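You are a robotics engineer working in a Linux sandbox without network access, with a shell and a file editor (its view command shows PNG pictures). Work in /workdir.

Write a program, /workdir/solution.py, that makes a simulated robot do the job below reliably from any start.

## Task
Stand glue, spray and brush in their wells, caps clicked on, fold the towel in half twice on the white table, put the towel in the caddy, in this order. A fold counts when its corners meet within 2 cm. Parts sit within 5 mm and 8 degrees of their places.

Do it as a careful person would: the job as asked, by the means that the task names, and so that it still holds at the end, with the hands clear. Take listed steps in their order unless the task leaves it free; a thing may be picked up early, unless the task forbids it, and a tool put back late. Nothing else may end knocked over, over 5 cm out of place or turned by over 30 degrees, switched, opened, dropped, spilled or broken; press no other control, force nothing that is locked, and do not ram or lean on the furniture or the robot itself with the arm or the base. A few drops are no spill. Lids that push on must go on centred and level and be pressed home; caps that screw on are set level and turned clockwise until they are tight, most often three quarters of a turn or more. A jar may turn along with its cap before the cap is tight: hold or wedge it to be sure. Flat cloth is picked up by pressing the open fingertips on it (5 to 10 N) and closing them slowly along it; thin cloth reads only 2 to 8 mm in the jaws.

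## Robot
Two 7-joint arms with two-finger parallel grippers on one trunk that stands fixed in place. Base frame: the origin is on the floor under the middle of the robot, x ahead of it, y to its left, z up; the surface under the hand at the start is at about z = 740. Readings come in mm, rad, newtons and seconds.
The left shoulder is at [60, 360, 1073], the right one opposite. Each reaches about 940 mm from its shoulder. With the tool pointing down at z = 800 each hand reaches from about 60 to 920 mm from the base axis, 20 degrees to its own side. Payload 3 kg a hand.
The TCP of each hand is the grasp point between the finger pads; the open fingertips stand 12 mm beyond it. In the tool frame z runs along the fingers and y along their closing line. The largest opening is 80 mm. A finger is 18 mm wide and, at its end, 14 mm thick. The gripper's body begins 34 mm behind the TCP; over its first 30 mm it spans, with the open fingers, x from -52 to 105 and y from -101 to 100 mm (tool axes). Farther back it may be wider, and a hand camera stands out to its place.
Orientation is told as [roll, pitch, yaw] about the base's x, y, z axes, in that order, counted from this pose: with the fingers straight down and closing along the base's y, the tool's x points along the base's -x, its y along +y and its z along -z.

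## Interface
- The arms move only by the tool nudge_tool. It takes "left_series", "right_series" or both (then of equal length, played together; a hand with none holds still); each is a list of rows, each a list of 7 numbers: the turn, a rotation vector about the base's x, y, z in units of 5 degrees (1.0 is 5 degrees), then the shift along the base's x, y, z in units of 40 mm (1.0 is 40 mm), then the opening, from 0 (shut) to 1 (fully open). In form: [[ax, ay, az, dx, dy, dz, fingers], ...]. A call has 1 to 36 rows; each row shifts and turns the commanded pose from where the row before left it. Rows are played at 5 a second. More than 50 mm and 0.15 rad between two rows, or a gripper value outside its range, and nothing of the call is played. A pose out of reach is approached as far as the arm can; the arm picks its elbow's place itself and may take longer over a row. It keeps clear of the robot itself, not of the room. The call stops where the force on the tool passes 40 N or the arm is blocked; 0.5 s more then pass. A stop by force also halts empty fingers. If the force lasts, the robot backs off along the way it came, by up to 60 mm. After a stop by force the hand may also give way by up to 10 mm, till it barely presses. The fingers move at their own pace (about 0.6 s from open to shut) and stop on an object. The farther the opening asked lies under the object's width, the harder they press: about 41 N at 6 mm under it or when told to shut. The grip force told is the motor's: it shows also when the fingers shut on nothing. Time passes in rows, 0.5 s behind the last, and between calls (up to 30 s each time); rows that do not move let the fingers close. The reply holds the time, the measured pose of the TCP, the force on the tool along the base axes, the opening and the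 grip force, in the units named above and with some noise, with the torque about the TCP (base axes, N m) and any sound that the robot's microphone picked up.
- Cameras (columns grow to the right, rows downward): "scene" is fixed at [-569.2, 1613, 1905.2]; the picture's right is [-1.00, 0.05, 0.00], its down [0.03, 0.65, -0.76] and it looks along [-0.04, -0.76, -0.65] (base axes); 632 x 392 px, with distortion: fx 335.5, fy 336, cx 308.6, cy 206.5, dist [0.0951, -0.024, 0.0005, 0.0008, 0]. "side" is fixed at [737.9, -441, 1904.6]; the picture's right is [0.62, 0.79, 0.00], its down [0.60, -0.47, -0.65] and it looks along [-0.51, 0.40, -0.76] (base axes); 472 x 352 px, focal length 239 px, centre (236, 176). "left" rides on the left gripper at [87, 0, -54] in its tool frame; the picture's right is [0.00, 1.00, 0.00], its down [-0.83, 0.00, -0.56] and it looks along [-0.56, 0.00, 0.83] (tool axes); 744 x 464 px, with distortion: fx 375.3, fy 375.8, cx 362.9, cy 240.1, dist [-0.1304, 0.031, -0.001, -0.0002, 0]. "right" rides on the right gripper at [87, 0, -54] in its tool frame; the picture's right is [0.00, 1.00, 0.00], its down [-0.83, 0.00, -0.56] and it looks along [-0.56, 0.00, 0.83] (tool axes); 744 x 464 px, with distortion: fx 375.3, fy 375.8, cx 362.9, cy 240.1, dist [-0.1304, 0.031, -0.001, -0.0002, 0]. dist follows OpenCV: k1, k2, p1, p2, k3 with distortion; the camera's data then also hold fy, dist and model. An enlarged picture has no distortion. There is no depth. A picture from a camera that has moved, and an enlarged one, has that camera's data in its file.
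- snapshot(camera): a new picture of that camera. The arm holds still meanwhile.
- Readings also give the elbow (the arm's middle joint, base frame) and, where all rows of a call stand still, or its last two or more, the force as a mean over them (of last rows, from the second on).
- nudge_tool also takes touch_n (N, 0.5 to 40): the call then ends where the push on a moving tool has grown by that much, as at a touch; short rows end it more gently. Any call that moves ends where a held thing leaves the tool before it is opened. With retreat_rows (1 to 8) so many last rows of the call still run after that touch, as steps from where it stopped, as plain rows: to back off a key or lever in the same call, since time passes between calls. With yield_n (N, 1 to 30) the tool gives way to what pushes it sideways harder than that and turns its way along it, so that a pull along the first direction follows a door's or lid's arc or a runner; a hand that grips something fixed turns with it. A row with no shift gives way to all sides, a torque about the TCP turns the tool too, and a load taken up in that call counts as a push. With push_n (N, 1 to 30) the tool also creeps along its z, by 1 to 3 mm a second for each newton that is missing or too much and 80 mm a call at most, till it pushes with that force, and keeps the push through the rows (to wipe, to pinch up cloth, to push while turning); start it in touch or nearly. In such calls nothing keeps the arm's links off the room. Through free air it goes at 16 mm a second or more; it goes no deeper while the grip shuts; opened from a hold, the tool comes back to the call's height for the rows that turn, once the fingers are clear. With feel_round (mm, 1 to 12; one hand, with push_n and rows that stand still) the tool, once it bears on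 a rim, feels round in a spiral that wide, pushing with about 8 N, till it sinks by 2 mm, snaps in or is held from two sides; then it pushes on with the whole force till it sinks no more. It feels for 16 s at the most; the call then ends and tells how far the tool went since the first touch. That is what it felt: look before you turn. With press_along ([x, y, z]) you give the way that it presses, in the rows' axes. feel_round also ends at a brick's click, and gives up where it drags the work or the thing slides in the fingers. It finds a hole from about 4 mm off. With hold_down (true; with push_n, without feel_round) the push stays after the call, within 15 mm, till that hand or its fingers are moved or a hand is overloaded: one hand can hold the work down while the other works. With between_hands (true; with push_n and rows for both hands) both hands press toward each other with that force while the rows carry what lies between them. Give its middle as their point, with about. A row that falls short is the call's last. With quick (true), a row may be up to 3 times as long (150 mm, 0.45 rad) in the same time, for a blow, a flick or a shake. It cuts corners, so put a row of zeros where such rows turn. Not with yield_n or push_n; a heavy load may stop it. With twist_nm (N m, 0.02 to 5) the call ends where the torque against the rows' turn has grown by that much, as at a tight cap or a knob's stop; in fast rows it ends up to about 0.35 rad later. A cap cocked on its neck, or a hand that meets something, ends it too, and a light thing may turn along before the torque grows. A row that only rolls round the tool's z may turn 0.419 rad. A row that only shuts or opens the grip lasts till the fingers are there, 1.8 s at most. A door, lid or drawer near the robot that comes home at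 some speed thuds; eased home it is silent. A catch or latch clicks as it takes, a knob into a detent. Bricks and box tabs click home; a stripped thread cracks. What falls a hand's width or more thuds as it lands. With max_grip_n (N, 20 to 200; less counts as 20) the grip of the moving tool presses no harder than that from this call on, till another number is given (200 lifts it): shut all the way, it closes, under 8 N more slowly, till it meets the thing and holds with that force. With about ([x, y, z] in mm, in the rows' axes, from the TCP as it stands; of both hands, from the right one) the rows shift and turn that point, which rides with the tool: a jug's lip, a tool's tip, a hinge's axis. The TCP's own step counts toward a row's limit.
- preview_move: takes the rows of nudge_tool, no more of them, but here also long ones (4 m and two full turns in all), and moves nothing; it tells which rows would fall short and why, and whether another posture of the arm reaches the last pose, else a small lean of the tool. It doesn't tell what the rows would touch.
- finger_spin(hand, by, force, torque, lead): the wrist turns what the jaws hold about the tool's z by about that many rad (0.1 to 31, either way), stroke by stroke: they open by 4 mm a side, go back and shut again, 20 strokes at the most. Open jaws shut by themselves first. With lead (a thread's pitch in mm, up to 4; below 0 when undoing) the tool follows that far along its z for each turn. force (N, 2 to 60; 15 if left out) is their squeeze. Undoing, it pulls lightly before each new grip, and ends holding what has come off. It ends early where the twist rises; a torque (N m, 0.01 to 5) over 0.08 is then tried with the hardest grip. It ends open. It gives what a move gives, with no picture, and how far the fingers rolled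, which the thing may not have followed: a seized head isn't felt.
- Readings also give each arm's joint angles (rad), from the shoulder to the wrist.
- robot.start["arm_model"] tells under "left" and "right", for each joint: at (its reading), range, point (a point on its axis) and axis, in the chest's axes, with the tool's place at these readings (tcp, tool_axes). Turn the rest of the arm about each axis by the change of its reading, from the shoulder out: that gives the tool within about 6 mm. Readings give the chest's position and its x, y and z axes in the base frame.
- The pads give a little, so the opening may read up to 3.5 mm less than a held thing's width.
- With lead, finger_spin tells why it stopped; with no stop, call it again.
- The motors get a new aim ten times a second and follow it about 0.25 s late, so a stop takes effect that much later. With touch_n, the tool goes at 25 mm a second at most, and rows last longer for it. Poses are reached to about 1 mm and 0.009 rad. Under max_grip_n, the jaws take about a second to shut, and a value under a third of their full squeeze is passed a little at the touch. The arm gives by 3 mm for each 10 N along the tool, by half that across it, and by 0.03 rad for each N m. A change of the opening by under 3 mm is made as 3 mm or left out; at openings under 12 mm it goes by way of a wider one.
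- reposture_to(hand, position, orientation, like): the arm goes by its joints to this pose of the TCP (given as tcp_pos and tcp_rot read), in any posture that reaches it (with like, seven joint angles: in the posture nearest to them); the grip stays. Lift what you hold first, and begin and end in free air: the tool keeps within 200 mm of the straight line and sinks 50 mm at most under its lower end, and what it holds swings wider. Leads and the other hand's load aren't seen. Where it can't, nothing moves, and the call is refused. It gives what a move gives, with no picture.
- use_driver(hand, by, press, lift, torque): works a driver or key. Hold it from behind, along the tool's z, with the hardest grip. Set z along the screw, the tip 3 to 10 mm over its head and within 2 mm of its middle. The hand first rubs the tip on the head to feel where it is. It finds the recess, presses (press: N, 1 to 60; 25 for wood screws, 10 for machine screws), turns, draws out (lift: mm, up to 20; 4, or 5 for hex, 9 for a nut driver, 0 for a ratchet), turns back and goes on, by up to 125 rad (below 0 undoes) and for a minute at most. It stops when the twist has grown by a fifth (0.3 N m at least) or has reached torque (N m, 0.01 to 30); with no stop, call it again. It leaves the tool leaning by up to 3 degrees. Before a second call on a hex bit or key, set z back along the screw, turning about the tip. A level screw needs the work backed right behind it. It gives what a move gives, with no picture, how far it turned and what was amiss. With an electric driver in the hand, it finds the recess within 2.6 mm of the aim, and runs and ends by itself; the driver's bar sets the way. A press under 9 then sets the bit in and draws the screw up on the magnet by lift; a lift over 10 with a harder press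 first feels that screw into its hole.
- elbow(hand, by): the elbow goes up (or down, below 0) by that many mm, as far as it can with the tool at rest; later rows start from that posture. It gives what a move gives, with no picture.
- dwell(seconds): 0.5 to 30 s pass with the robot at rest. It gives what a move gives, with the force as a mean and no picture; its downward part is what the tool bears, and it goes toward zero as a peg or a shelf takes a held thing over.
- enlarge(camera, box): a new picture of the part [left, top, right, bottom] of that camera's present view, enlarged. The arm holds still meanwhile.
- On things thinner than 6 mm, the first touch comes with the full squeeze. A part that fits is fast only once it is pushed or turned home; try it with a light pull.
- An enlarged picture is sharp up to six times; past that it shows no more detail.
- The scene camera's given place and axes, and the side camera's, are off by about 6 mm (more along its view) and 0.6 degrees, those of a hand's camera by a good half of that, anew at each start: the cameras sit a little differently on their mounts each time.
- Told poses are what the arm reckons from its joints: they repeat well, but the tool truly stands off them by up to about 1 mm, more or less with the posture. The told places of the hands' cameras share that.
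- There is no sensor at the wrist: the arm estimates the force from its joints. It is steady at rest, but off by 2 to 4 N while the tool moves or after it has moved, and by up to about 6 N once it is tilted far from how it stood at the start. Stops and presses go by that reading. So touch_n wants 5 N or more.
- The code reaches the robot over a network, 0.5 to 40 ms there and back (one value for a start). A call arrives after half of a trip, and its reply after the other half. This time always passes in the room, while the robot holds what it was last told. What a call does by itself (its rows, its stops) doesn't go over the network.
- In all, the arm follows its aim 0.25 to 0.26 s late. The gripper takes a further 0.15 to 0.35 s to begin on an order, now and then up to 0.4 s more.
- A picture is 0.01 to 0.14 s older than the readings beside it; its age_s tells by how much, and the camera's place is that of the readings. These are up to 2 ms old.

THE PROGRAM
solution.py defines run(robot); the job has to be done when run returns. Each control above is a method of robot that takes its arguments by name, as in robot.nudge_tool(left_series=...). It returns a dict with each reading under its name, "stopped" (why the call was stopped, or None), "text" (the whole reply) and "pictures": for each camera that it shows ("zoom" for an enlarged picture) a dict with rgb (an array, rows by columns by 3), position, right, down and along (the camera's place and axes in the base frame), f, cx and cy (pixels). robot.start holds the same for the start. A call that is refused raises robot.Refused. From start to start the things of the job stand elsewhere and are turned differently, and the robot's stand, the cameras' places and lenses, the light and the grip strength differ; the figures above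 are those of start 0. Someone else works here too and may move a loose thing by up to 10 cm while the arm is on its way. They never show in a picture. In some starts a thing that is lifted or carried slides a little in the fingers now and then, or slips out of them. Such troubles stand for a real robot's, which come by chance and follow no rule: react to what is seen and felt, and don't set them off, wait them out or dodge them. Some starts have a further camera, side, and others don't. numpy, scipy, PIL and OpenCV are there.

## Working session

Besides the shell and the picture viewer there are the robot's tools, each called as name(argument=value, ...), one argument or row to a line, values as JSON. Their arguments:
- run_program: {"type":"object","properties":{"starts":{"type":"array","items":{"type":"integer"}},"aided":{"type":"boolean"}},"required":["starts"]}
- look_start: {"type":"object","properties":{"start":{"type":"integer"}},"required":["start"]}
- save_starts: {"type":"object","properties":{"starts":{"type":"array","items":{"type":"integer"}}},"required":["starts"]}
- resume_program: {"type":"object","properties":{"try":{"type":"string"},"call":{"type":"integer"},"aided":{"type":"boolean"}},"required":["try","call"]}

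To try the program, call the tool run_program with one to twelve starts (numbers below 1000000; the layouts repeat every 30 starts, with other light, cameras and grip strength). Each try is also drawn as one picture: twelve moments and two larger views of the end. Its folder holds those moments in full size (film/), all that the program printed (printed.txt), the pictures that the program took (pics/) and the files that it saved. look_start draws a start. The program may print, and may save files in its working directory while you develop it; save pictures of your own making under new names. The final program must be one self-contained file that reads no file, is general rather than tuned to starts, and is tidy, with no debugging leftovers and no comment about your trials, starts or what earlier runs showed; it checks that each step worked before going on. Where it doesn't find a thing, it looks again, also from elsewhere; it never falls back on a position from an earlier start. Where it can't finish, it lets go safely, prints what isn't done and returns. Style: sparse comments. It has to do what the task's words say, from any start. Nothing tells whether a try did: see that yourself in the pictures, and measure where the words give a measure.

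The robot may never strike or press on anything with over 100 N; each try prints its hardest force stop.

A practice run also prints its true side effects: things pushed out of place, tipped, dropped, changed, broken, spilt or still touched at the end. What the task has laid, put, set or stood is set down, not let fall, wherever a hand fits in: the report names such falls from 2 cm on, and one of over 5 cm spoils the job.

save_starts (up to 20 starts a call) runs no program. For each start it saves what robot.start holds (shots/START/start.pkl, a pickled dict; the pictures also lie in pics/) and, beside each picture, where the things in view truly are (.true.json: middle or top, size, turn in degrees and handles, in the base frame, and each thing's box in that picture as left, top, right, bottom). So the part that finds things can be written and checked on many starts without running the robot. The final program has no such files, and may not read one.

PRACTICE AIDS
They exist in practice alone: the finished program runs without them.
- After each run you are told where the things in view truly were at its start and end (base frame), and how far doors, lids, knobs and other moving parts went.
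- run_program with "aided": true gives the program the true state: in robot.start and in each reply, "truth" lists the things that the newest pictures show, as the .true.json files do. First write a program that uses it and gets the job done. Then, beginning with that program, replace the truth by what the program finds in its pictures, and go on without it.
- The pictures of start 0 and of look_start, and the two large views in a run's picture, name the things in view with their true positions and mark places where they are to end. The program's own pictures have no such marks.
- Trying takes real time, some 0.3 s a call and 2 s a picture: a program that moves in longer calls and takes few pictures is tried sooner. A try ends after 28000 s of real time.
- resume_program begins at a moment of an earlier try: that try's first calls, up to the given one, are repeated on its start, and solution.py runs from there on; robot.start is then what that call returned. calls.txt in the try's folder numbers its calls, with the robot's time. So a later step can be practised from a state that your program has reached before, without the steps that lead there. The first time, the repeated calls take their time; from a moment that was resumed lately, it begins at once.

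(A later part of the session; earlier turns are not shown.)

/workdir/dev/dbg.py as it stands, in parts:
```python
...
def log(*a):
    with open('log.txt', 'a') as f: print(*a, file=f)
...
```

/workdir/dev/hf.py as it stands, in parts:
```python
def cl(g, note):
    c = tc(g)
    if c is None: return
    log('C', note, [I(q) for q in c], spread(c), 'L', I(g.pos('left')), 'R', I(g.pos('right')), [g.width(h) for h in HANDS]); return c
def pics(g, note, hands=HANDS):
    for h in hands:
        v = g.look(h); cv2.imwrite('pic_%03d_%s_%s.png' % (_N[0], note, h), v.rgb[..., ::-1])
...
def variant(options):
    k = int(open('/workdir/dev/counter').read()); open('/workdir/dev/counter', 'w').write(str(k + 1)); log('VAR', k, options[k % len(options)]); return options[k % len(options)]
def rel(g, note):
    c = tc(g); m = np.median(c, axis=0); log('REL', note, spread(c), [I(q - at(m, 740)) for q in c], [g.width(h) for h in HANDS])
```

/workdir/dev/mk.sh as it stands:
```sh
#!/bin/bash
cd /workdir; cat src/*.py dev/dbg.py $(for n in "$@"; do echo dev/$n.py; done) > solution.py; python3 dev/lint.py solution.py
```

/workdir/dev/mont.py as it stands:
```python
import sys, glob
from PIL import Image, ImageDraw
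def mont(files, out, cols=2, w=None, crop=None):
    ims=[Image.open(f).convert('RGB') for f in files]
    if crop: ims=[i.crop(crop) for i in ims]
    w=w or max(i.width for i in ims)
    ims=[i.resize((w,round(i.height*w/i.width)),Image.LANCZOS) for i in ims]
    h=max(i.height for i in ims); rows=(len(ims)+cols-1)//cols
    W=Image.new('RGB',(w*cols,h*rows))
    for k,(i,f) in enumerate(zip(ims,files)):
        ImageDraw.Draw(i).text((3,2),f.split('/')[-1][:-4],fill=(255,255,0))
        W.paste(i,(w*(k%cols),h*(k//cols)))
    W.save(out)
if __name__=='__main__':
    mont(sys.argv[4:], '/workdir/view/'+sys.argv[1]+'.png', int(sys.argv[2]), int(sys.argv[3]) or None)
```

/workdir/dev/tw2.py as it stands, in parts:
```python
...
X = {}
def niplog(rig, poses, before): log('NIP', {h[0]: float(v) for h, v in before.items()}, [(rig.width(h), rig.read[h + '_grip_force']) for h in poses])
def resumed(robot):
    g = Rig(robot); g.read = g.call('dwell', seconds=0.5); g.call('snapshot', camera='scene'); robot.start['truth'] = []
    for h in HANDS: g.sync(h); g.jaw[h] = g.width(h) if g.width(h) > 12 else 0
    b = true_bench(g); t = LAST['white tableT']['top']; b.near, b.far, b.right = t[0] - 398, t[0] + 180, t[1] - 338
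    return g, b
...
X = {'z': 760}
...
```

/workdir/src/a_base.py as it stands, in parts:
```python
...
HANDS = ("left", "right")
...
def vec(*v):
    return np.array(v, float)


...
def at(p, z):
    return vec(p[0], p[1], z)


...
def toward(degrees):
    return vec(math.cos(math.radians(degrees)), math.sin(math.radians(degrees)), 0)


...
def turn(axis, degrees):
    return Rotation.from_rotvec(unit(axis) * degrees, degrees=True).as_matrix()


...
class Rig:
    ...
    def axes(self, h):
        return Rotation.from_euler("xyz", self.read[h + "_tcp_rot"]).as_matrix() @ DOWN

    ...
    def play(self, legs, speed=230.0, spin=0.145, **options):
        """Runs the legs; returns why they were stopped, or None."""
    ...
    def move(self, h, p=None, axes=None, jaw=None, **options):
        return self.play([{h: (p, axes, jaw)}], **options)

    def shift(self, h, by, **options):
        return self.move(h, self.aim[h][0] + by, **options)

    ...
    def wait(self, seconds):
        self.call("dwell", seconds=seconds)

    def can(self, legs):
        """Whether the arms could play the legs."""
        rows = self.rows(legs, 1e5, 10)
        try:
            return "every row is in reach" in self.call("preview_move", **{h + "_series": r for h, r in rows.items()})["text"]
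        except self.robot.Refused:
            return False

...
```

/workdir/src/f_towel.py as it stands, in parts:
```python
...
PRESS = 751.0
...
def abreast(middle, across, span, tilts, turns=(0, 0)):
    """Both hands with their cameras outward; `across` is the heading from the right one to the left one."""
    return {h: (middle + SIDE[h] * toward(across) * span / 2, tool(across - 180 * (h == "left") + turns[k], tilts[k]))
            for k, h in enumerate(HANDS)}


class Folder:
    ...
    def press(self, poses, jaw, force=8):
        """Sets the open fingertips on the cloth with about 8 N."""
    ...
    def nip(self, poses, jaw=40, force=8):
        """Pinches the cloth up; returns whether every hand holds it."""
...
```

View /workdir/view/m.png

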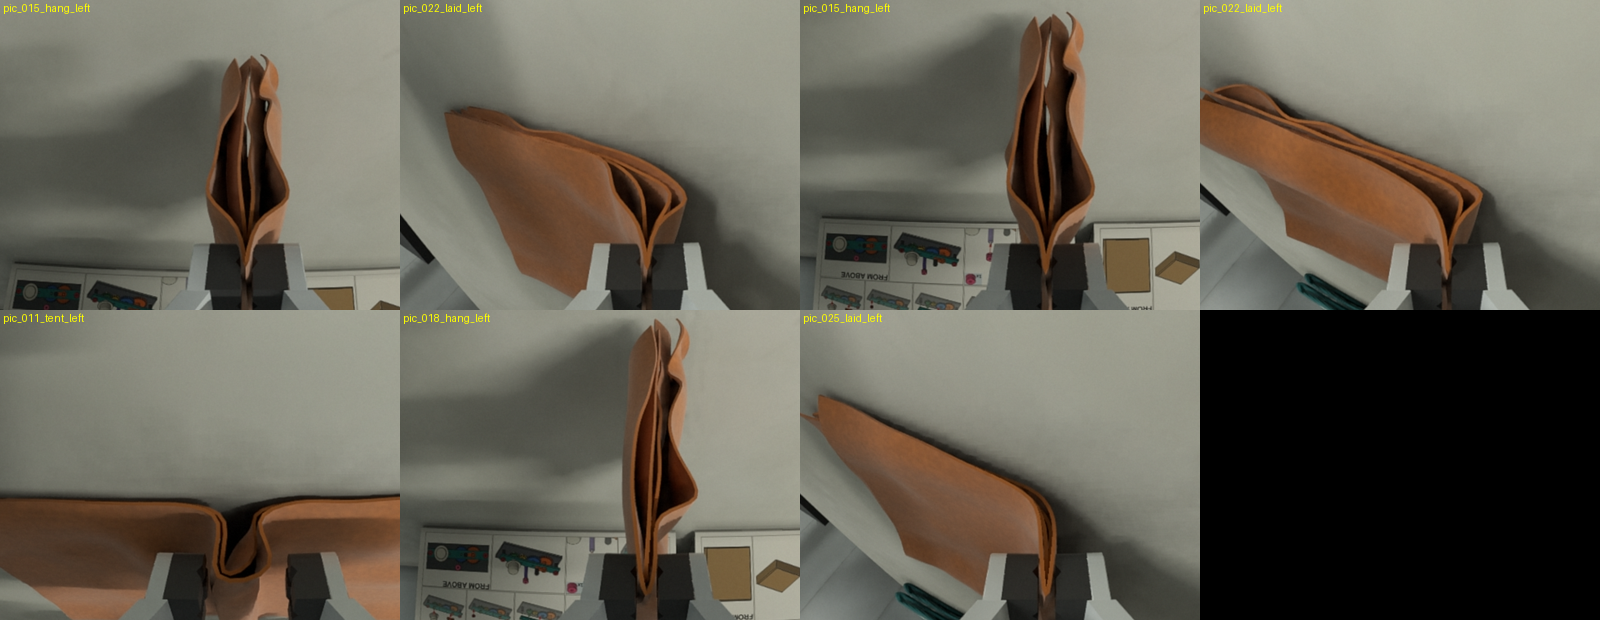

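```bash
cd /workdir; echo 0 > dev/counter; cat > dev/e35.py <<'EOF'
V = [dict(inset=14, jaw=44, force=8, t=(-10, -18), w=5.5), dict(inset=14, jaw=44, force=8, t=(-10, -18), w=4.0)]
def run(robot):
    v = variant(V)
    g, b = resumed(robot); f = Folder(b)
    mid = vec(567, -123.4, 0); a0 = 180; span = 159 - 2 * v['inset']; t = v['t']
    def P(p, z, a, roll=0): return {h: (q, turn(toward(a), roll) @ ax) for h, (q, ax) in abreast(at(p, z), a, span, t).items()}
    f.press(P(mid, PRESS + 2.5, a0), v['jaw'], v['force'])
    g.play([{h: (None, None, v['w']) for h in HANDS} | {'rows': 8, 'slow': True}, {h: () for h in HANDS} | {'rows': 2}]); niplog(g, HANDS, X['before'])
    cl(g, 'nipped')
    g.play([P(mid, 935, a0)], speed=100); g.wait(0.5); rel(g, 'hang'); pics(g, 'hang', ['left']); niplog(g, HANDS, X['before'])
    g.play([P(vec(420, mid[1], 0), 930, a) for a in np.linspace(a0, 90, 7)[1:]], speed=100, spin=0.1)
    for sg, x0, roll in ((1, 400, 0), (-1, 680, 0), (1, 380, 25), (-1, 680, 25)):
        g.play([P(vec(x0, mid[1], 0), 930, 90), P(vec(x0, mid[1], 0), 912, 90)]); g.wait(0.5)
        g.play([P(vec(x0 + sg * a, mid[1], 0), z, 90, sg * roll * k) for a, z, k in ((70, 888, .5), (130, 850, 1), (195, 790, 1), (220, 764 + roll / 4, 1))], speed=150)
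        rel(g, 'laid %d %d' % (sg, roll)); 
        if roll == 0: pics(g, 'laid', ['left'])
        g.play([P(vec(x0 + sg * 120, mid[1], 0), 930, 90)])
EOF
bash dev/mk.sh tw2 hf e35
```

```text
(no output)
```

resume_program(
  try="043_start9",
  call=225,
  aided=true,
)

```text
start 9: the program ran to its end; ended at 448 s after 39 calls; force stops 0; side effects: none; picture: runs/056_start9/film.png
truly, at the start (base frame, mm): glue stick middle [428.0, 334.0, 786.0], turned 85.0 degrees; bed spray middle [416.0, 213.0, 792.0], turned 85.0 degrees; nozzle brush middle [539.0, 261.0, 752.0], turned 175.0 degrees; glue cap middle [476.0, 207.0, 757.0], turned 85.0 degrees; spray cap middle [488.0, 329.0, 760.0], turned 85.0 degrees; towel middle [431.0, -160.0, 764.0], its own corners [[383.0, -165.0, 742.0], [428.0, -270.0, 750.0], [426.0, -155.0, 794.0], [471.0, -30.0, 741.0]], 25% lying open; white table top [646.0, -183.0, 740.0], turned -90.0 degrees; caddy top [477.0, 267.0, 744.0], turned 85.0 degrees; caddy middle [447.0, 270.0, 756.0], turned 85.0 degrees; fan carrier middle [636.0, 639.0, 764.0], turned 0.0 degrees; winder leaflet middle [935.0, -293.0, 873.0], turned -90.0 degrees; box leaflet middle [935.0, 157.0, 873.0], turned -90.0 degrees
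truly, at the end (base frame, mm): glue stick middle [428.0, 334.0, 786.0], turned 85.0 degrees; bed spray middle [416.0, 213.0, 792.0], turned 85.0 degrees; nozzle brush middle [539.0, 261.0, 752.0], turned 175.0 degrees; glue cap middle [476.0, 207.0, 757.0], turned 85.0 degrees; spray cap middle [488.0, 329.0, 760.0], turned 85.0 degrees; towel middle [562.0, -124.0, 745.0], its own corners [[490.0, -260.0, 743.0], [493.0, -263.0, 741.0], [490.0, 12.0, 741.0], [488.0, 9.0, 741.0]], 44% lying open; white table top [646.0, -183.0, 740.0], turned -90.0 degrees; caddy top [477.0, 267.0, 744.0], turned 85.0 degrees; winder leaflet middle [935.0, -293.0, 873.0], turned -90.0 degrees; caddy middle [447.0, 270.0, 756.0], turned 85.0 degrees; box leaflet middle [935.0, 157.0, 873.0], turned -90.0 degrees
```

resume_program(
  try="043_start9",
  call=225,
  aided=true,
)

```text
start 9: the program ran to its end; ended at 449 s after 39 calls; force stops 0; side effects: bed towel is still touched; picture: runs/057_start9/film.png
truly, at the start (base frame, mm): glue stick middle [428.0, 334.0, 786.0], turned 85.0 degrees; bed spray middle [416.0, 213.0, 792.0], turned 85.0 degrees; nozzle brush middle [539.0, 261.0, 752.0], turned 175.0 degrees; glue cap middle [476.0, 207.0, 757.0], turned 85.0 degrees; spray cap middle [488.0, 329.0, 760.0], turned 85.0 degrees; towel middle [431.0, -160.0, 764.0], its own corners [[383.0, -165.0, 742.0], [428.0, -270.0, 750.0], [426.0, -155.0, 794.0], [471.0, -30.0, 741.0]], 25% lying open; white table top [646.0, -183.0, 740.0], turned -90.0 degrees; caddy top [477.0, 267.0, 744.0], turned 85.0 degrees; caddy middle [447.0, 270.0, 756.0], turned 85.0 degrees; fan carrier middle [636.0, 639.0, 764.0], turned 0.0 degrees; winder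 leaflet middle [935.0, -293.0, 873.0], turned -90.0 degrees; box leaflet middle [935.0, 157.0, 873.0], turned -90.0 degrees
truly, at the end (base frame, mm): glue stick middle [428.0, 334.0, 786.0], turned 85.0 degrees; bed spray middle [416.0, 213.0, 792.0], turned 85.0 degrees; nozzle brush middle [539.0, 261.0, 752.0], turned 175.0 degrees; glue cap middle [476.0, 207.0, 757.0], turned 85.0 degrees; spray cap middle [488.0, 329.0, 760.0], turned 85.0 degrees; towel middle [558.0, -122.0, 848.0], its own corners [[547.0, -50.0, 778.0], [556.0, -57.0, 768.0], [558.0, -55.0, 767.0], [573.0, -55.0, 783.0]], 7% lying open; white table top [646.0, -183.0, 740.0], turned -90.0 degrees; caddy top [477.0, 267.0, 744.0], turned 85.0 degrees; winder leaflet middle [935.0, -293.0, 873.0], turned -90.0 degrees; caddy middle [447.0, 270.0, 756.0], turned 85.0 degrees; box leaflet middle [935.0, 157.0, 873.0], turned -90.0 degrees
```

```bash
cd /workdir; for r in 056 057; do grep -E "^(VAR|NIP|C |REL|NOTE)|!!" runs/${r}_start9/log.txt | cut -c1-200; done; python3 - <<'EOF'
import glob,sys
sys.path.insert(0,'dev')
from mont import mont
fs=sum([sorted(glob.glob('runs/%03d_start9/pic_*'%r)) for r in range(56,58)],[])
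mont(fs,'view/m.png',3,400,(120,60,610,440))
EOF
```

```text
VAR 0 {'inset': 14, 'jaw': 44, 'force': 8, 't': (-10, -18), 'w': 5.5}
#8 nudge_tool w12.4 t405.1 | L [502.1, -123.7, 756.3] r[0, -10, 0] F[0.6, 1.5, 1.5] w4.8 g1 | R [632.7, -123.4, 756.6] r[0, -18, -180] F[0.9, -2.8, 2.7] w6.9 g3 !! stopped in row 10 (right hand): the 
NIP {'l': 5.4, 'r': 5.4} [(4.8, 1.0), (6.9, 3.2)]
C nipped [[490, -261, 743], [493, -264, 741], [491, 15, 741], [489, 13, 741]] spread 279 / 279 L [502, -124, 756] R [633, -123, 757] [4.8, 6.9]
REL hang spread 275 / 275 [[0, -134, 3], [3, -138, 1], [0, 138, 1], [-2, 134, 1]] [38.9, 38.9]
NIP {'l': 5.4, 'r': 5.4} [(38.9, 0.1), (38.9, 0.1)]
REL laid 1 0 spread 275 / 275 [[0, -134, 3], [3, -138, 1], [0, 138, 1], [-2, 134, 1]] [38.9, 38.9]
REL laid -1 0 spread 275 / 275 [[0, -134, 3], [3, -138, 1], [0, 138, 1], [-2, 134, 1]] [38.9, 38.9]
REL laid 1 25 spread 275 / 275 [[0, -134, 3], [3, -138, 1], [0, 138, 1], [-2, 134, 1]] [38.9, 38.9]
REL laid -1 25 spread 275 / 275 [[0, -134, 3], [3, -138, 1], [0, 138, 1], [-2, 134, 1]] [38.9, 38.9]
VAR 1 {'inset': 14, 'jaw': 44, 'force': 8, 't': (-10, -18), 'w': 4.0}
NIP {'l': 4.8, 'r': 8.1} [(4.6, 3.2), (6.2, 12.0)]
C nipped [[492, -260, 743], [495, -264, 741], [490, 14, 741], [488, 12, 741]] spread 278 / 278 L [502, -123, 756] R [633, -122, 756] [4.6, 6.2]
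REL hang spread 19 / 20 [[1, -10, 45], [3, 0, 38], [-1, 0, 39], [-8, 8, 51]] [4.4, 5.8]
NIP {'l': 4.8, 'r': 8.1} [(4.4, 3.0), (5.8, 10.6)]
REL laid 1 0 spread 39 / 39 [[-2, 0, 4], [-2, 0, 2], [2, 0, 1], [34, -14, 1]] [4.4, 5.3]
REL laid -1 0 spread 21 / 23 [[-14, 4, 1], [0, 0, 1], [7, 0, 1], [0, -10, 12]] [4.8, 5.5]
#32 nudge_tool w6.5 t438.4 | L [548.5, -57.5, 815.0] r[-26, -9, -86] F[-1.5, 1.7, 1.5] w4.1 g2 | R [547.4, -188.6, 813.8] r[26, -16, 83] F[0.2, -2.3, 1.4] w5.3 g9 !! stopped in row 8 (left hand): the 
REL laid 1 25 spread 52 / 52 [[0, 2, 5], [-4, 0, 2], [0, 0, 1], [44, -19, 1]] [4.1, 5.3]
REL laid -1 25 spread 26 / 26 [[-16, 9, 1], [4, -1, 1], [8, 1, 2], [-4, -6, 14]] [4.1, 5.1]
```

View /workdir/view/m.png

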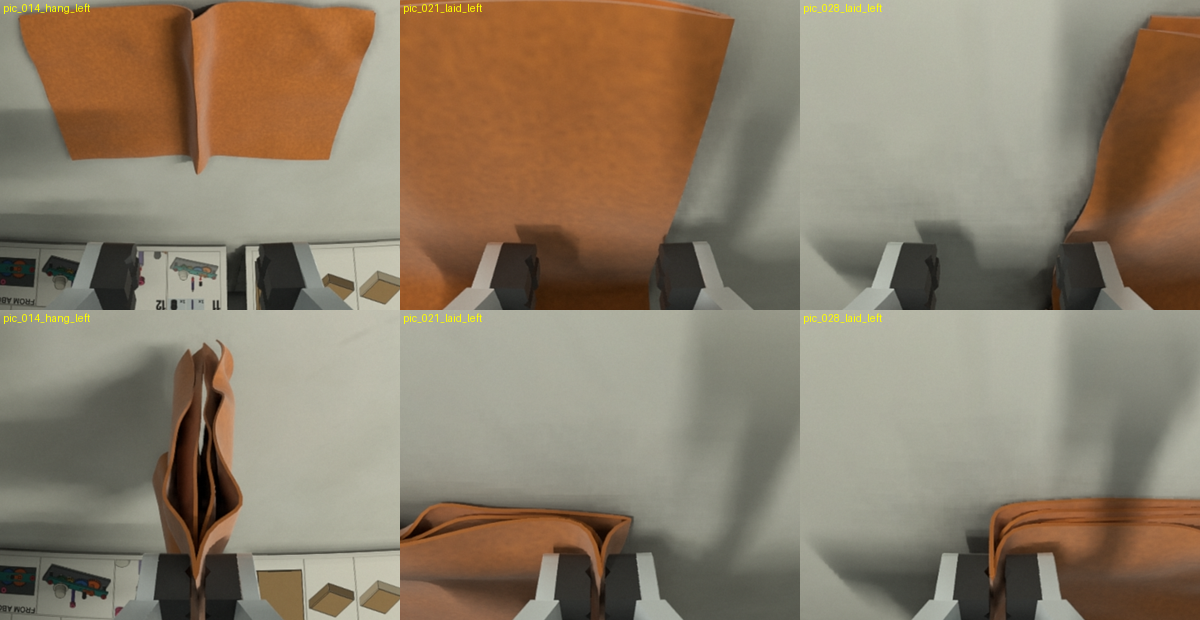

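```bash
cd /workdir; grep "^#8 " runs/056_start9/log.txt | cut -c180-420; cat > dev/e36.py <<'EOF'
def run(robot):
    g, b = resumed(robot); f = Folder(b)
    mid = vec(567, -123.4, 0); a0 = 180; span = 159 - 2 * 14; t = (-12, -16)
    def P(p, z, a, roll=0, ds=0, dt=0): return {h: (q, turn(toward(a), roll) @ ax) for h, (q, ax) in abreast(at(p, z), a, span + ds, (t[0] + dt, t[1])).items()}
    f.nip(P(mid, PRESS + 2.5, a0), 44, 8)
    g.play([P(mid, 935, a0)], speed=100); rel(g, 'hang'); pics(g, 'hang', ['left'])
    for ds, dt in ((5, 0), (0, 12), (0, -12), (-8, 0)):
        g.play([P(mid, 935, a0, 0, ds, dt)], speed=50); rel(g, 'ds %d dt %d' % (ds, dt)); pics(g, 'ds%d_dt%d' % (ds, dt), ['left'])
    g.play([P(mid, 935, a0)], speed=50)
    g.move('left', None, None, 9); pics(g, 'open', ['left']); g.shift('left', -14 * g.axes('left') @ vec(0, 0, -1), speed=50); pics(g, 'down', ['left']); g.move('left', None, None, 0, max_grip_n=40)
    rel(g, 'regrip'); pics(g, 'regrip', ['left'])
EOF
bash dev/mk.sh tw2 hf e36
```

```text
10 (right hand): the held thing left the tool; the commanded pose is now the measured one
```

resume_program(
  try="043_start9",
  call=225,
  aided=true,
)

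```text
start 9: the program ran to its end; ended at 426 s after 40 calls; force stops 0; side effects: bed towel is still touched; picture: runs/058_start9/film.png
truly, at the start (base frame, mm): glue stick middle [428.0, 334.0, 786.0], turned 85.0 degrees; bed spray middle [416.0, 213.0, 792.0], turned 85.0 degrees; nozzle brush middle [539.0, 261.0, 752.0], turned 175.0 degrees; glue cap middle [476.0, 207.0, 757.0], turned 85.0 degrees; spray cap middle [488.0, 329.0, 760.0], turned 85.0 degrees; towel middle [431.0, -160.0, 764.0], its own corners [[383.0, -165.0, 742.0], [428.0, -270.0, 750.0], [426.0, -155.0, 794.0], [471.0, -30.0, 741.0]], 25% lying open; white table top [646.0, -183.0, 740.0], turned -90.0 degrees; caddy top [477.0, 267.0, 744.0], turned 85.0 degrees; caddy middle [447.0, 270.0, 756.0], turned 85.0 degrees; fan carrier middle [636.0, 639.0, 764.0], turned 0.0 degrees; winder leaflet middle [935.0, -293.0, 873.0], turned -90.0 degrees; box leaflet middle [935.0, 157.0, 873.0], turned -90.0 degrees
truly, at the end (base frame, mm): glue stick middle [428.0, 334.0, 786.0], turned 85.0 degrees; bed spray middle [416.0, 213.0, 792.0], turned 85.0 degrees; nozzle brush middle [539.0, 261.0, 752.0], turned 175.0 degrees; glue cap middle [476.0, 207.0, 757.0], turned 85.0 degrees; spray cap middle [488.0, 329.0, 760.0], turned 85.0 degrees; towel middle [606.0, -122.0, 833.0], its own corners [[589.0, -119.0, 741.0], [583.0, -89.0, 741.0], [593.0, -92.0, 741.0], [583.0, -90.0, 745.0]], 11% lying open; white table top [646.0, -183.0, 740.0], turned -90.0 degrees; caddy top [477.0, 267.0, 744.0], turned 85.0 degrees; winder leaflet middle [935.0, -293.0, 873.0], turned -90.0 degrees; box leaflet middle [935.0, 157.0, 873.0], turned -90.0 degrees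; caddy middle [447.0, 270.0, 756.0], turned 85.0 degrees
```

```bash
cd /workdir; for r in 058; do grep -E "^(VAR|NIP|C |REL|NOTE)|!!" runs/${r}_start9/log.txt | cut -c1-200; done; python3 - <<'EOF'
import glob,sys
sys.path.insert(0,'dev')
from mont import mont
mont(sorted(glob.glob('runs/058_start9/pic_*')),'view/m.png',8,230,(255,20,485,460))
EOF
```

```text
NIP {'l': 3.9, 'r': 6.1} [(3.2, 35.8), (6.2, 4.8)]
REL hang spread 16 / 16 [[0, -10, 47], [2, 0, 38], [0, 0, 40], [-4, 6, 51]] [3.2, 6.2]
REL ds 5 dt 0 spread 19 / 20 [[-1, -10, 47], [3, 0, 39], [1, 0, 40], [-5, 8, 51]] [3.2, 6.2]
#18 nudge_tool w2.3 t413.5 | L [500.8, -123.2, 935.7] r[0, -6, 0] F[0.1, 0.7, 0.8] w3.2 g36 | R [631.2, -123.4, 934.9] r[0, -16, 180] F[0.7, -1.8, 1.0] w6.2 g4 !! left hand out of reach, approached as
REL ds 0 dt 12 spread 14 / 14 [[0, -10, 47], [4, 0, 39], [0, 0, 40], [-2, 4, 49]] [3.2, 6.2]
REL ds 0 dt -12 spread 27 / 28 [[0, -14, 51], [2, 0, 44], [0, 0, 45], [-7, 12, 58]] [3.2, 6.2]
REL ds -8 dt 0 spread 18 / 19 [[-1, -11, 47], [3, -1, 38], [1, 1, 39], [-4, 7, 51]] [3.2, 6.2]
REL regrip spread 31 / 31 [[3, -28, 1], [-3, 2, 1], [7, -1, 1], [-3, 1, 5]] [0.0, 6.2]
```

View /workdir/view/m.png

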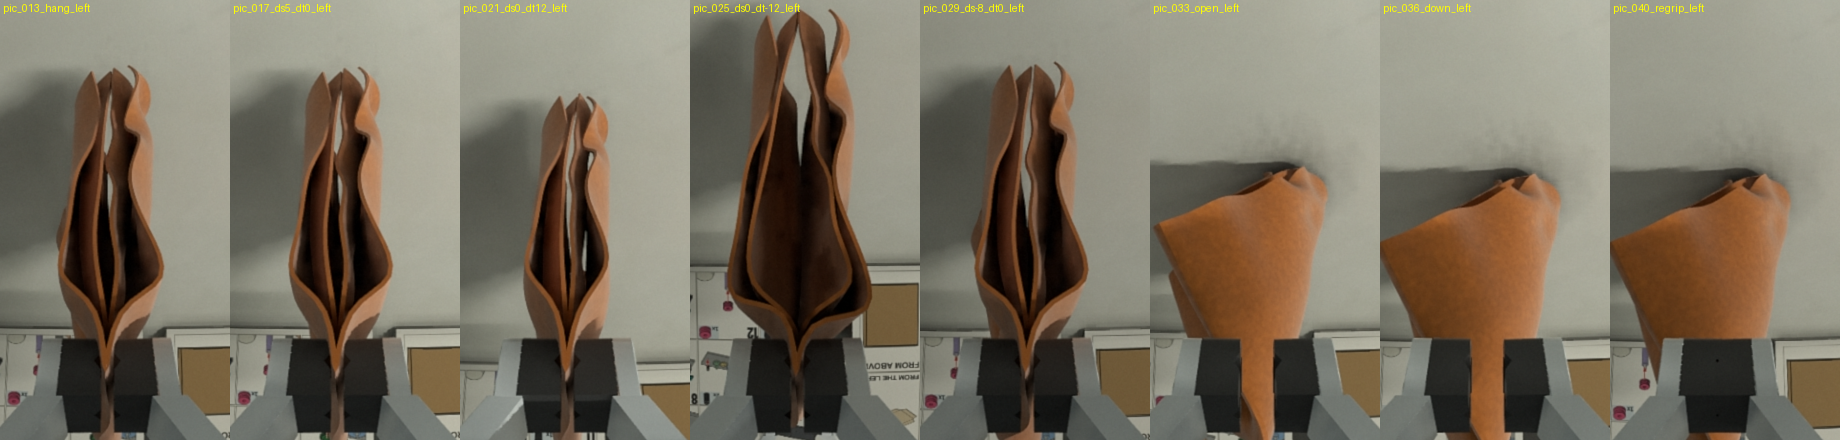

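```bash
cd /workdir; cat > dev/e36.py <<'EOF'
def run(robot):
    g, b = resumed(robot); f = Folder(b)
    mid = vec(567, -123.4, 0); a0 = 180; span = 159 - 2 * 12
    def P(p, z, a, t, roll=0): return {h: (q, turn(toward(a), roll) @ ax) for h, (q, ax) in abreast(at(p, z), a, span, t).items()}
    f.nip(P(mid, PRESS + 3, a0, (-20, -20)), 44, 8)
    g.play([P(mid, 935, a0, (-20, -20))], speed=100); rel(g, 'hang'); pics(g, 'hang', ['left'])
    g.play([P(vec(420, mid[1], 0), 930, a, (-20, -20)) for a in np.linspace(a0, 90, 7)[1:]], speed=100, spin=0.1)
    for t in ((-10, -20), (-2, -20)):
        g.play([P(vec(420, mid[1], 0), 930, 90, t)], speed=50); rel(g, 't %d' % t[0]); pics(g, 't%d' % t[0], ['left'])
    for sg, x0, roll in ((1, 400, 0), (-1, 680, 0), (1, 380, 20), (-1, 680, 25)):
        g.play([P(vec(x0, mid[1], 0), 930, 90, t), P(vec(x0, mid[1], 0), 912, 90, t)]); g.wait(0.5)
        g.play([P(vec(x0 + sg * a, mid[1], 0), z, 90, t, sg * roll * k) for a, z, k in ((70, 888, .5), (130, 850, 1), (195, 790, 1), (220, 764 + roll / 4, 1))], speed=150)
        rel(g, 'laid %d %d' % (sg, roll)); 
        if roll == 0: pics(g, 'laid', ['left'])
        g.play([P(vec(x0 + sg * 120, mid[1], 0), 930, 90, t)])
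    pics(g, 'last', ['left'])
EOF
bash dev/mk.sh tw2 hf e36
```

```text
(no output)
```

resume_program(
  try="043_start9",
  call=225,
  aided=true,
)

```text
start 9: the program ran to its end; ended at 451 s after 48 calls; force stops 0; side effects: bed towel is still touched; picture: runs/059_start9/film.png
truly, at the start (base frame, mm): glue stick middle [428.0, 334.0, 786.0], turned 85.0 degrees; bed spray middle [416.0, 213.0, 792.0], turned 85.0 degrees; nozzle brush middle [539.0, 261.0, 752.0], turned 175.0 degrees; glue cap middle [476.0, 207.0, 757.0], turned 85.0 degrees; spray cap middle [488.0, 329.0, 760.0], turned 85.0 degrees; towel middle [431.0, -160.0, 764.0], its own corners [[383.0, -165.0, 742.0], [428.0, -270.0, 750.0], [426.0, -155.0, 794.0], [471.0, -30.0, 741.0]], 25% lying open; white table top [646.0, -183.0, 740.0], turned -90.0 degrees; caddy top [477.0, 267.0, 744.0], turned 85.0 degrees; caddy middle [447.0, 270.0, 756.0], turned 85.0 degrees; fan carrier middle [636.0, 639.0, 764.0], turned 0.0 degrees; winder leaflet middle [935.0, -293.0, 873.0], turned -90.0 degrees; box leaflet middle [935.0, 157.0, 873.0], turned -90.0 degrees
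truly, at the end (base frame, mm): glue stick middle [428.0, 334.0, 786.0], turned 85.0 degrees; bed spray middle [416.0, 213.0, 792.0], turned 85.0 degrees; nozzle brush middle [539.0, 261.0, 752.0], turned 175.0 degrees; glue cap middle [476.0, 207.0, 757.0], turned 85.0 degrees; spray cap middle [488.0, 329.0, 760.0], turned 85.0 degrees; towel middle [556.0, -120.0, 848.0], its own corners [[552.0, -42.0, 783.0], [551.0, -61.0, 765.0], [549.0, -55.0, 767.0], [558.0, -46.0, 780.0]], 6% lying open; white table top [646.0, -183.0, 740.0], turned -90.0 degrees; caddy top [477.0, 267.0, 744.0], turned 85.0 degrees; winder leaflet middle [935.0, -293.0, 873.0], turned -90.0 degrees; caddy middle [447.0, 270.0, 756.0], turned 85.0 degrees; box leaflet middle [935.0, 157.0, 873.0], turned -90.0 degrees
```

```bash
cd /workdir; for r in 059; do grep -E "^(VAR|NIP|C |REL|NOTE)|!!" runs/${r}_start9/log.txt | cut -c1-200; done; python3 - <<'EOF'
import glob,sys
sys.path.insert(0,'dev')
from mont import mont
mont(sorted(glob.glob('runs/059_start9/pic_*')),'view/m.png',6,300,(220,20,520,460))
EOF
```

```text
NIP {'l': 5.6, 'r': 3.4} [(3.0, 35.8), (3.5, 35.8)]
REL hang spread 19 / 21 [[-2, -8, 46], [6, 0, 38], [2, 0, 39], [-6, 10, 52]] [3.0, 3.5]
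REL t -10 spread 12 / 13 [[-9, 2, 39], [0, -5, 33], [0, -1, 34], [3, 1, 43]] [2.8, 3.5]
REL t -2 spread 12 / 15 [[-8, 4, 42], [0, -5, 33], [0, -1, 34], [2, 1, 42]] [2.8, 3.5]
REL laid 1 0 spread 24 / 24 [[-4, 2, 6], [-6, -2, 2], [4, -4, 1], [18, 2, 1]] [2.8, 3.5]
REL laid -1 0 spread 26 / 26 [[-22, 8, 1], [0, -4, 1], [4, 1, 2], [0, -1, 4]] [2.8, 3.5]
REL laid 1 20 spread 24 / 24 [[4, 5, 5], [-8, -6, 1], [-4, -4, 1], [14, 4, 3]] [2.3, 3.7]
REL laid -1 25 spread 31 / 31 [[-20, 8, 1], [4, -10, 1], [4, -2, 1], [-4, 2, 3]] [2.5, 3.5]
```

View /workdir/view/m.png

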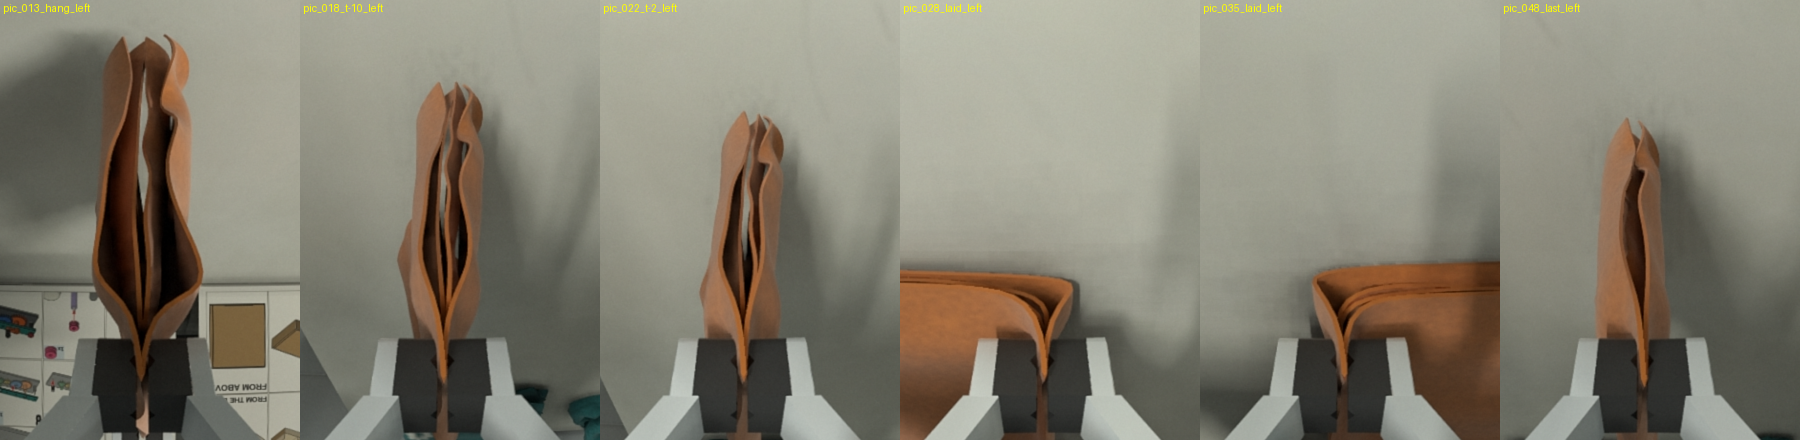

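```bash
cd /workdir; grep -n -B4 "REL t -10" runs/059_start9/log.txt | cut -c1-100; cat > dev/e37.py <<'EOF'
def run(robot):
    g, b = resumed(robot); f = Folder(b); y = -123; span = 135; t = (-10, -20)
    def P(x, z, roll=0): return {h: (q, turn((0, 1, 0), roll) @ ax) for h, (q, ax) in abreast(vec(x, y, z), 90, span, t).items()}
    for sg, x0, roll in ((-1, 720, 60), (-1, 720, 45), (1, 330, 45), (-1, 700, 0)):
        legs = [P(x0, 935), P(x0, 930, sg * roll)]
        path = [(0, 900, roll), (60, 875, roll), (110, 845, roll), (160, 810, min(roll, 45)), (200, 778, min(roll, 25)), (220, 764, min(roll, 10))]
        log('CAN', g.can(legs + [P(x0 + sg * a, z, sg * r) for a, z, r in path]))
        g.play(legs, spin=0.1); g.wait(0.5); rel(g, 'rolled'); pics(g, 'rolled', ['left'])
        if roll == 0:
            g.play([P(x0 - 120, 880), P(x0 - 230, 790)], speed=700, quick=True); g.play([P(x0 - 250, 764)], speed=100); rel(g, 'quick')
        else:
            g.play([P(x0 + sg * a, z, sg * r) for a, z, r in path[:3]], speed=120); rel(g, 'half')
            g.play([P(x0 + sg * a, z, sg * r) for a, z, r in path[3:]], speed=120); rel(g, 'laid %d %d' % (sg, roll))
        pics(g, 'laid', ['left'])
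        g.play([P(g.aim['left'][0][0] - sg * 110, 935)])
EOF
bash dev/mk.sh tw2 hf e37
```

```text
15-#13 snapshot w0.9 {'camera': 'left'}
16-#14 nudge_tool w17.0 t416.8 | L [419.8, -54.7, 930.7] r[0, -20, -90] F[-1.6, -0.5, 0.0] w2.8 g35 
17-#15 nudge_tool w4.0 t417.7 | L [419.9, -54.6, 931.6] r[0, -10, -90] F[-0.7, -2.1, 1.9] w2.8 g36 |
18-#16 snapshot w0.8 {'camera': 'scene'}
19:REL t -10 spread 12 / 13 [[-9, 2, 39], [0, -5, 33], [0, -1, 34], [3, 1, 43]] [2.8, 3.5]
```

resume_program(
  try="059_start9",
  call=241,
  aided=true,
)

```text
start 9: the program ran to its end; ended at 472 s after 53 calls; force stops 0; side effects: bed towel is still touched; picture: runs/060_start9/film.png
truly, at the start (base frame, mm): glue stick middle [428.0, 334.0, 786.0], turned 85.0 degrees; bed spray middle [416.0, 213.0, 792.0], turned 85.0 degrees; nozzle brush middle [539.0, 261.0, 752.0], turned 175.0 degrees; glue cap middle [476.0, 207.0, 757.0], turned 85.0 degrees; spray cap middle [488.0, 329.0, 760.0], turned 85.0 degrees; towel middle [431.0, -160.0, 764.0], its own corners [[383.0, -165.0, 742.0], [428.0, -270.0, 750.0], [426.0, -155.0, 794.0], [471.0, -30.0, 741.0]], 25% lying open; white table top [646.0, -183.0, 740.0], turned -90.0 degrees; caddy top [477.0, 267.0, 744.0], turned 85.0 degrees; caddy middle [447.0, 270.0, 756.0], turned 85.0 degrees; fan carrier middle [636.0, 639.0, 764.0], turned 0.0 degrees; winder leaflet middle [935.0, -293.0, 873.0], turned -90.0 degrees; box leaflet middle [935.0, 157.0, 873.0], turned -90.0 degrees
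truly, at the end (base frame, mm): glue stick middle [428.0, 334.0, 786.0], turned 85.0 degrees; bed spray middle [416.0, 213.0, 792.0], turned 85.0 degrees; nozzle brush middle [539.0, 261.0, 752.0], turned 175.0 degrees; glue cap middle [476.0, 207.0, 757.0], turned 85.0 degrees; spray cap middle [488.0, 329.0, 760.0], turned 85.0 degrees; towel middle [562.0, -137.0, 844.0], its own corners [[555.0, -46.0, 783.0], [576.0, -137.0, 753.0], [565.0, -127.0, 741.0], [559.0, -53.0, 782.0]], 8% lying open; white table top [646.0, -183.0, 740.0], turned -90.0 degrees; caddy top [477.0, 267.0, 744.0], turned 85.0 degrees; winder leaflet middle [935.0, -293.0, 873.0], turned -90.0 degrees; caddy middle [447.0, 270.0, 756.0], turned 85.0 degrees; box leaflet middle [935.0, 157.0, 873.0], turned -90.0 degrees
```

```bash
cd /workdir; for r in 060; do grep -E "^(VAR|NIP|C |REL|NOTE|CAN)|!!|preview" runs/${r}_start9/log.txt | sed 's/|.*!!/!!/' | cut -c1-250; done; python3 - <<'EOF'
import glob,sys
sys.path.insert(0,'dev')
from mont import mont
mont(sorted(glob.glob('runs/060_start9/pic_*')),'view/m.png',4,400,(70,20,670,460))
EOF
```

```text
#2 preview_move w1.8 right hand would fall short: row 5 (row 5: joint 2, 5 at its end (1 is at the shoulder); short by 19.0 mm and 0.017 rad; another posture of the arm reaches the last pose)
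CAN False
REL rolled spread 19 / 33 [[-3, 6, 42], [0, -10, 33], [0, -6, 39], [8, 8, 60]] [2.3, 3.5]
#8 nudge_tool w6.9 t427.6 !! right hand out of reach, approached as far as the arm can: row 8 (row 8: joint 2, 5 at its end (1 is at the shoulder); short by 21.0 mm and 0.017 rad)
REL half spread 24 / 24 [[-12, 2, 1], [6, -10, 2], [12, -2, 2], [-6, 4, 1]] [2.3, 3.5]
REL laid -1 60 spread 22 / 22 [[-9, 5, 1], [6, -11, 1], [9, -5, 1], [-6, 5, 2]] [2.3, 3.2]
#14 preview_move w0.1 every row is in reach
CAN True
REL rolled spread 72 / 87 [[1, 34, 39], [-1, -36, 1], [-1, -34, 1], [13, 35, 49]] [2.3, 3.2]
REL half spread 93 / 94 [[-28, 25, 1], [14, -59, 10], [2, -21, 1], [-2, 21, 1]] [2.3, 3.2]
REL laid -1 45 spread 94 / 95 [[-14, 38, 2], [6, -54, 15], [30, -28, 1], [-6, 28, 1]] [2.3, 3.2]
#26 preview_move w0.5 every row is in reach
CAN True
REL rolled spread 90 / 101 [[-2, 40, 49], [8, -49, 3], [2, -34, 1], [-2, 34, 41]] [2.3, 3.0]
REL half spread 102 / 102 [[4, 36, 1], [-4, -62, 7], [-14, -32, 1], [32, 32, 8]] [2.3, 3.0]
REL laid 1 45 spread 100 / 100 [[9, 42, 3], [-9, -56, 3], [-29, -40, 2], [16, 40, 1]] [2.3, 3.5]
#38 preview_move w0.2 every row is in reach
CAN True
REL rolled spread 92 / 96 [[-8, 36, 37], [4, -54, 8], [8, -32, 1], [-4, 32, 37]] [2.3, 3.0]
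REL quick spread 109 / 109 [[-32, 50, 1], [10, -48, 6], [34, -38, 1], [-10, 38, 1]] [2.3, 3.0]
```

View /workdir/view/m.png

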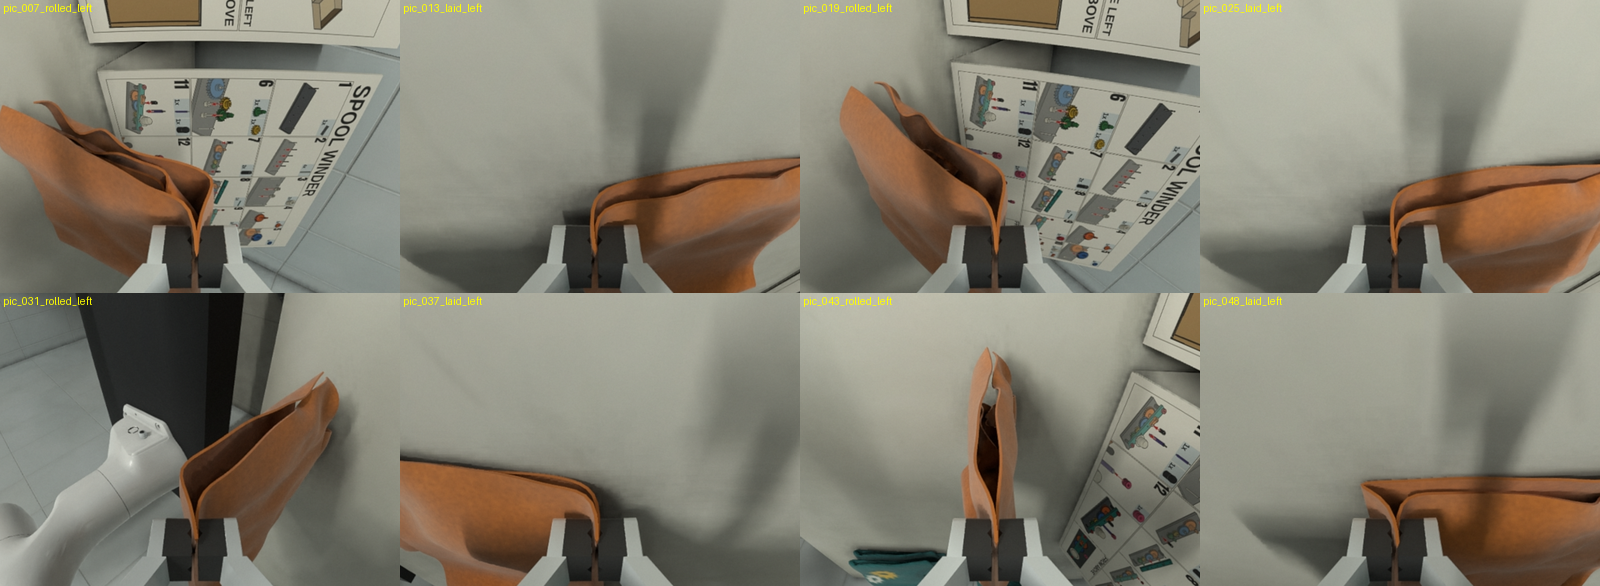

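```bash
cd /workdir; echo 0 > dev/counter; cat > dev/e37.py <<'EOF'
V = [dict(jaw=80), dict(jaw=60)]
def run(robot):
    v = variant(V)
    g, b = resumed(robot); f = Folder(b); y = -123; span = 135; t = (-8, -20); mid = vec(567, -123.4, 0)
    f.nip(abreast(at(mid, PRESS + 3), 180, span, (-17, -17)), v['jaw'], 8); cl(g, 'nipped')
    g.play([abreast(at(mid, 935), 180, span, (-17, -17))], speed=100); rel(g, 'hang'); pics(g, 'hang', ['left'])
    g.play([abreast(vec(500, y, 930), a, span, (-17, -17)) for a in np.linspace(180, 90, 7)[1:]], speed=100, spin=0.1)
    def P(x, z, roll=0): return {h: (q, turn((0, 1, 0), roll) @ ax) for h, (q, ax) in abreast(vec(x, y, z), 90, span, t).items()}
    dz = (44 - v['jaw']) / 2
    for sg, x0, roll in ((-1, 720, 45), (1, 330, 45), (-1, 720, 30), (-1, 720, 0), (1, 400, 0)):
        legs = [P(x0, 935), P(x0, 930, sg * roll)]
        path = [(0, 905 + dz, roll), (60, 880 + dz, roll), (110, 850 + dz, roll), (150, 812, min(roll, 45)), (190, 778, min(roll, 25)), (210, 764, min(roll, 10))]
        g.play(legs, spin=0.1); g.wait(0.5); rel(g, 'rolled')
        g.play([P(x0 + sg * a, z, sg * r) for a, z, r in path], speed=120); rel(g, 'laid %d %d' % (sg, roll))
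        if roll == 45: pics(g, 'laid', ['left'])
        g.play([P(g.aim['left'][0][0] - sg * 110, 935)])
EOF
bash dev/mk.sh tw2 hf e37
```

```text
(no output)
```

resume_program(
  try="043_start9",
  call=225,
  aided=true,
)

```text
start 9: the program ran to its end; ended at 461 s after 49 calls; force stops 0; side effects: bed towel is still touched; picture: runs/061_start9/film.png
truly, at the start (base frame, mm): glue stick middle [428.0, 334.0, 786.0], turned 85.0 degrees; bed spray middle [416.0, 213.0, 792.0], turned 85.0 degrees; nozzle brush middle [539.0, 261.0, 752.0], turned 175.0 degrees; glue cap middle [476.0, 207.0, 757.0], turned 85.0 degrees; spray cap middle [488.0, 329.0, 760.0], turned 85.0 degrees; towel middle [431.0, -160.0, 764.0], its own corners [[383.0, -165.0, 742.0], [428.0, -270.0, 750.0], [426.0, -155.0, 794.0], [471.0, -30.0, 741.0]], 25% lying open; white table top [646.0, -183.0, 740.0], turned -90.0 degrees; caddy top [477.0, 267.0, 744.0], turned 85.0 degrees; caddy middle [447.0, 270.0, 756.0], turned 85.0 degrees; fan carrier middle [636.0, 639.0, 764.0], turned 0.0 degrees; winder leaflet middle [935.0, -293.0, 873.0], turned -90.0 degrees; box leaflet middle [935.0, 157.0, 873.0], turned -90.0 degrees
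truly, at the end (base frame, mm): glue stick middle [428.0, 334.0, 786.0], turned 85.0 degrees; bed spray middle [416.0, 213.0, 792.0], turned 85.0 degrees; nozzle brush middle [539.0, 261.0, 752.0], turned 175.0 degrees; glue cap middle [476.0, 207.0, 757.0], turned 85.0 degrees; spray cap middle [488.0, 329.0, 760.0], turned 85.0 degrees; towel middle [505.0, -118.0, 871.0], its own corners [[501.0, -44.0, 803.0], [511.0, -46.0, 796.0], [513.0, -48.0, 795.0], [521.0, -45.0, 802.0]], 7% lying open; white table top [646.0, -183.0, 740.0], turned -90.0 degrees; caddy top [477.0, 267.0, 744.0], turned 85.0 degrees; caddy middle [447.0, 270.0, 756.0], turned 85.0 degrees
```

resume_program(
  try="043_start9",
  call=225,
  aided=true,
)

```text
start 9: the program ran to its end; ended at 464 s after 49 calls; force stops 0; side effects: bed towel is still touched; picture: runs/062_start9/film.png
truly, at the start (base frame, mm): glue stick middle [428.0, 334.0, 786.0], turned 85.0 degrees; bed spray middle [416.0, 213.0, 792.0], turned 85.0 degrees; nozzle brush middle [539.0, 261.0, 752.0], turned 175.0 degrees; glue cap middle [476.0, 207.0, 757.0], turned 85.0 degrees; spray cap middle [488.0, 329.0, 760.0], turned 85.0 degrees; towel middle [431.0, -160.0, 764.0], its own corners [[383.0, -165.0, 742.0], [428.0, -270.0, 750.0], [426.0, -155.0, 794.0], [471.0, -30.0, 741.0]], 25% lying open; white table top [646.0, -183.0, 740.0], turned -90.0 degrees; caddy top [477.0, 267.0, 744.0], turned 85.0 degrees; caddy middle [447.0, 270.0, 756.0], turned 85.0 degrees; fan carrier middle [636.0, 639.0, 764.0], turned 0.0 degrees; winder leaflet middle [935.0, -293.0, 873.0], turned -90.0 degrees; box leaflet middle [935.0, 157.0, 873.0], turned -90.0 degrees
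truly, at the end (base frame, mm): glue stick middle [428.0, 334.0, 786.0], turned 85.0 degrees; bed spray middle [416.0, 213.0, 792.0], turned 85.0 degrees; nozzle brush middle [539.0, 261.0, 752.0], turned 175.0 degrees; glue cap middle [476.0, 207.0, 757.0], turned 85.0 degrees; spray cap middle [488.0, 329.0, 760.0], turned 85.0 degrees; towel middle [490.0, -118.0, 860.0], its own corners [[480.0, -44.0, 800.0], [482.0, -48.0, 792.0], [466.0, -55.0, 774.0], [484.0, -44.0, 787.0]], 9% lying open; white table top [646.0, -183.0, 740.0], turned -90.0 degrees; caddy top [477.0, 267.0, 744.0], turned 85.0 degrees; caddy middle [447.0, 270.0, 756.0], turned 85.0 degrees
```

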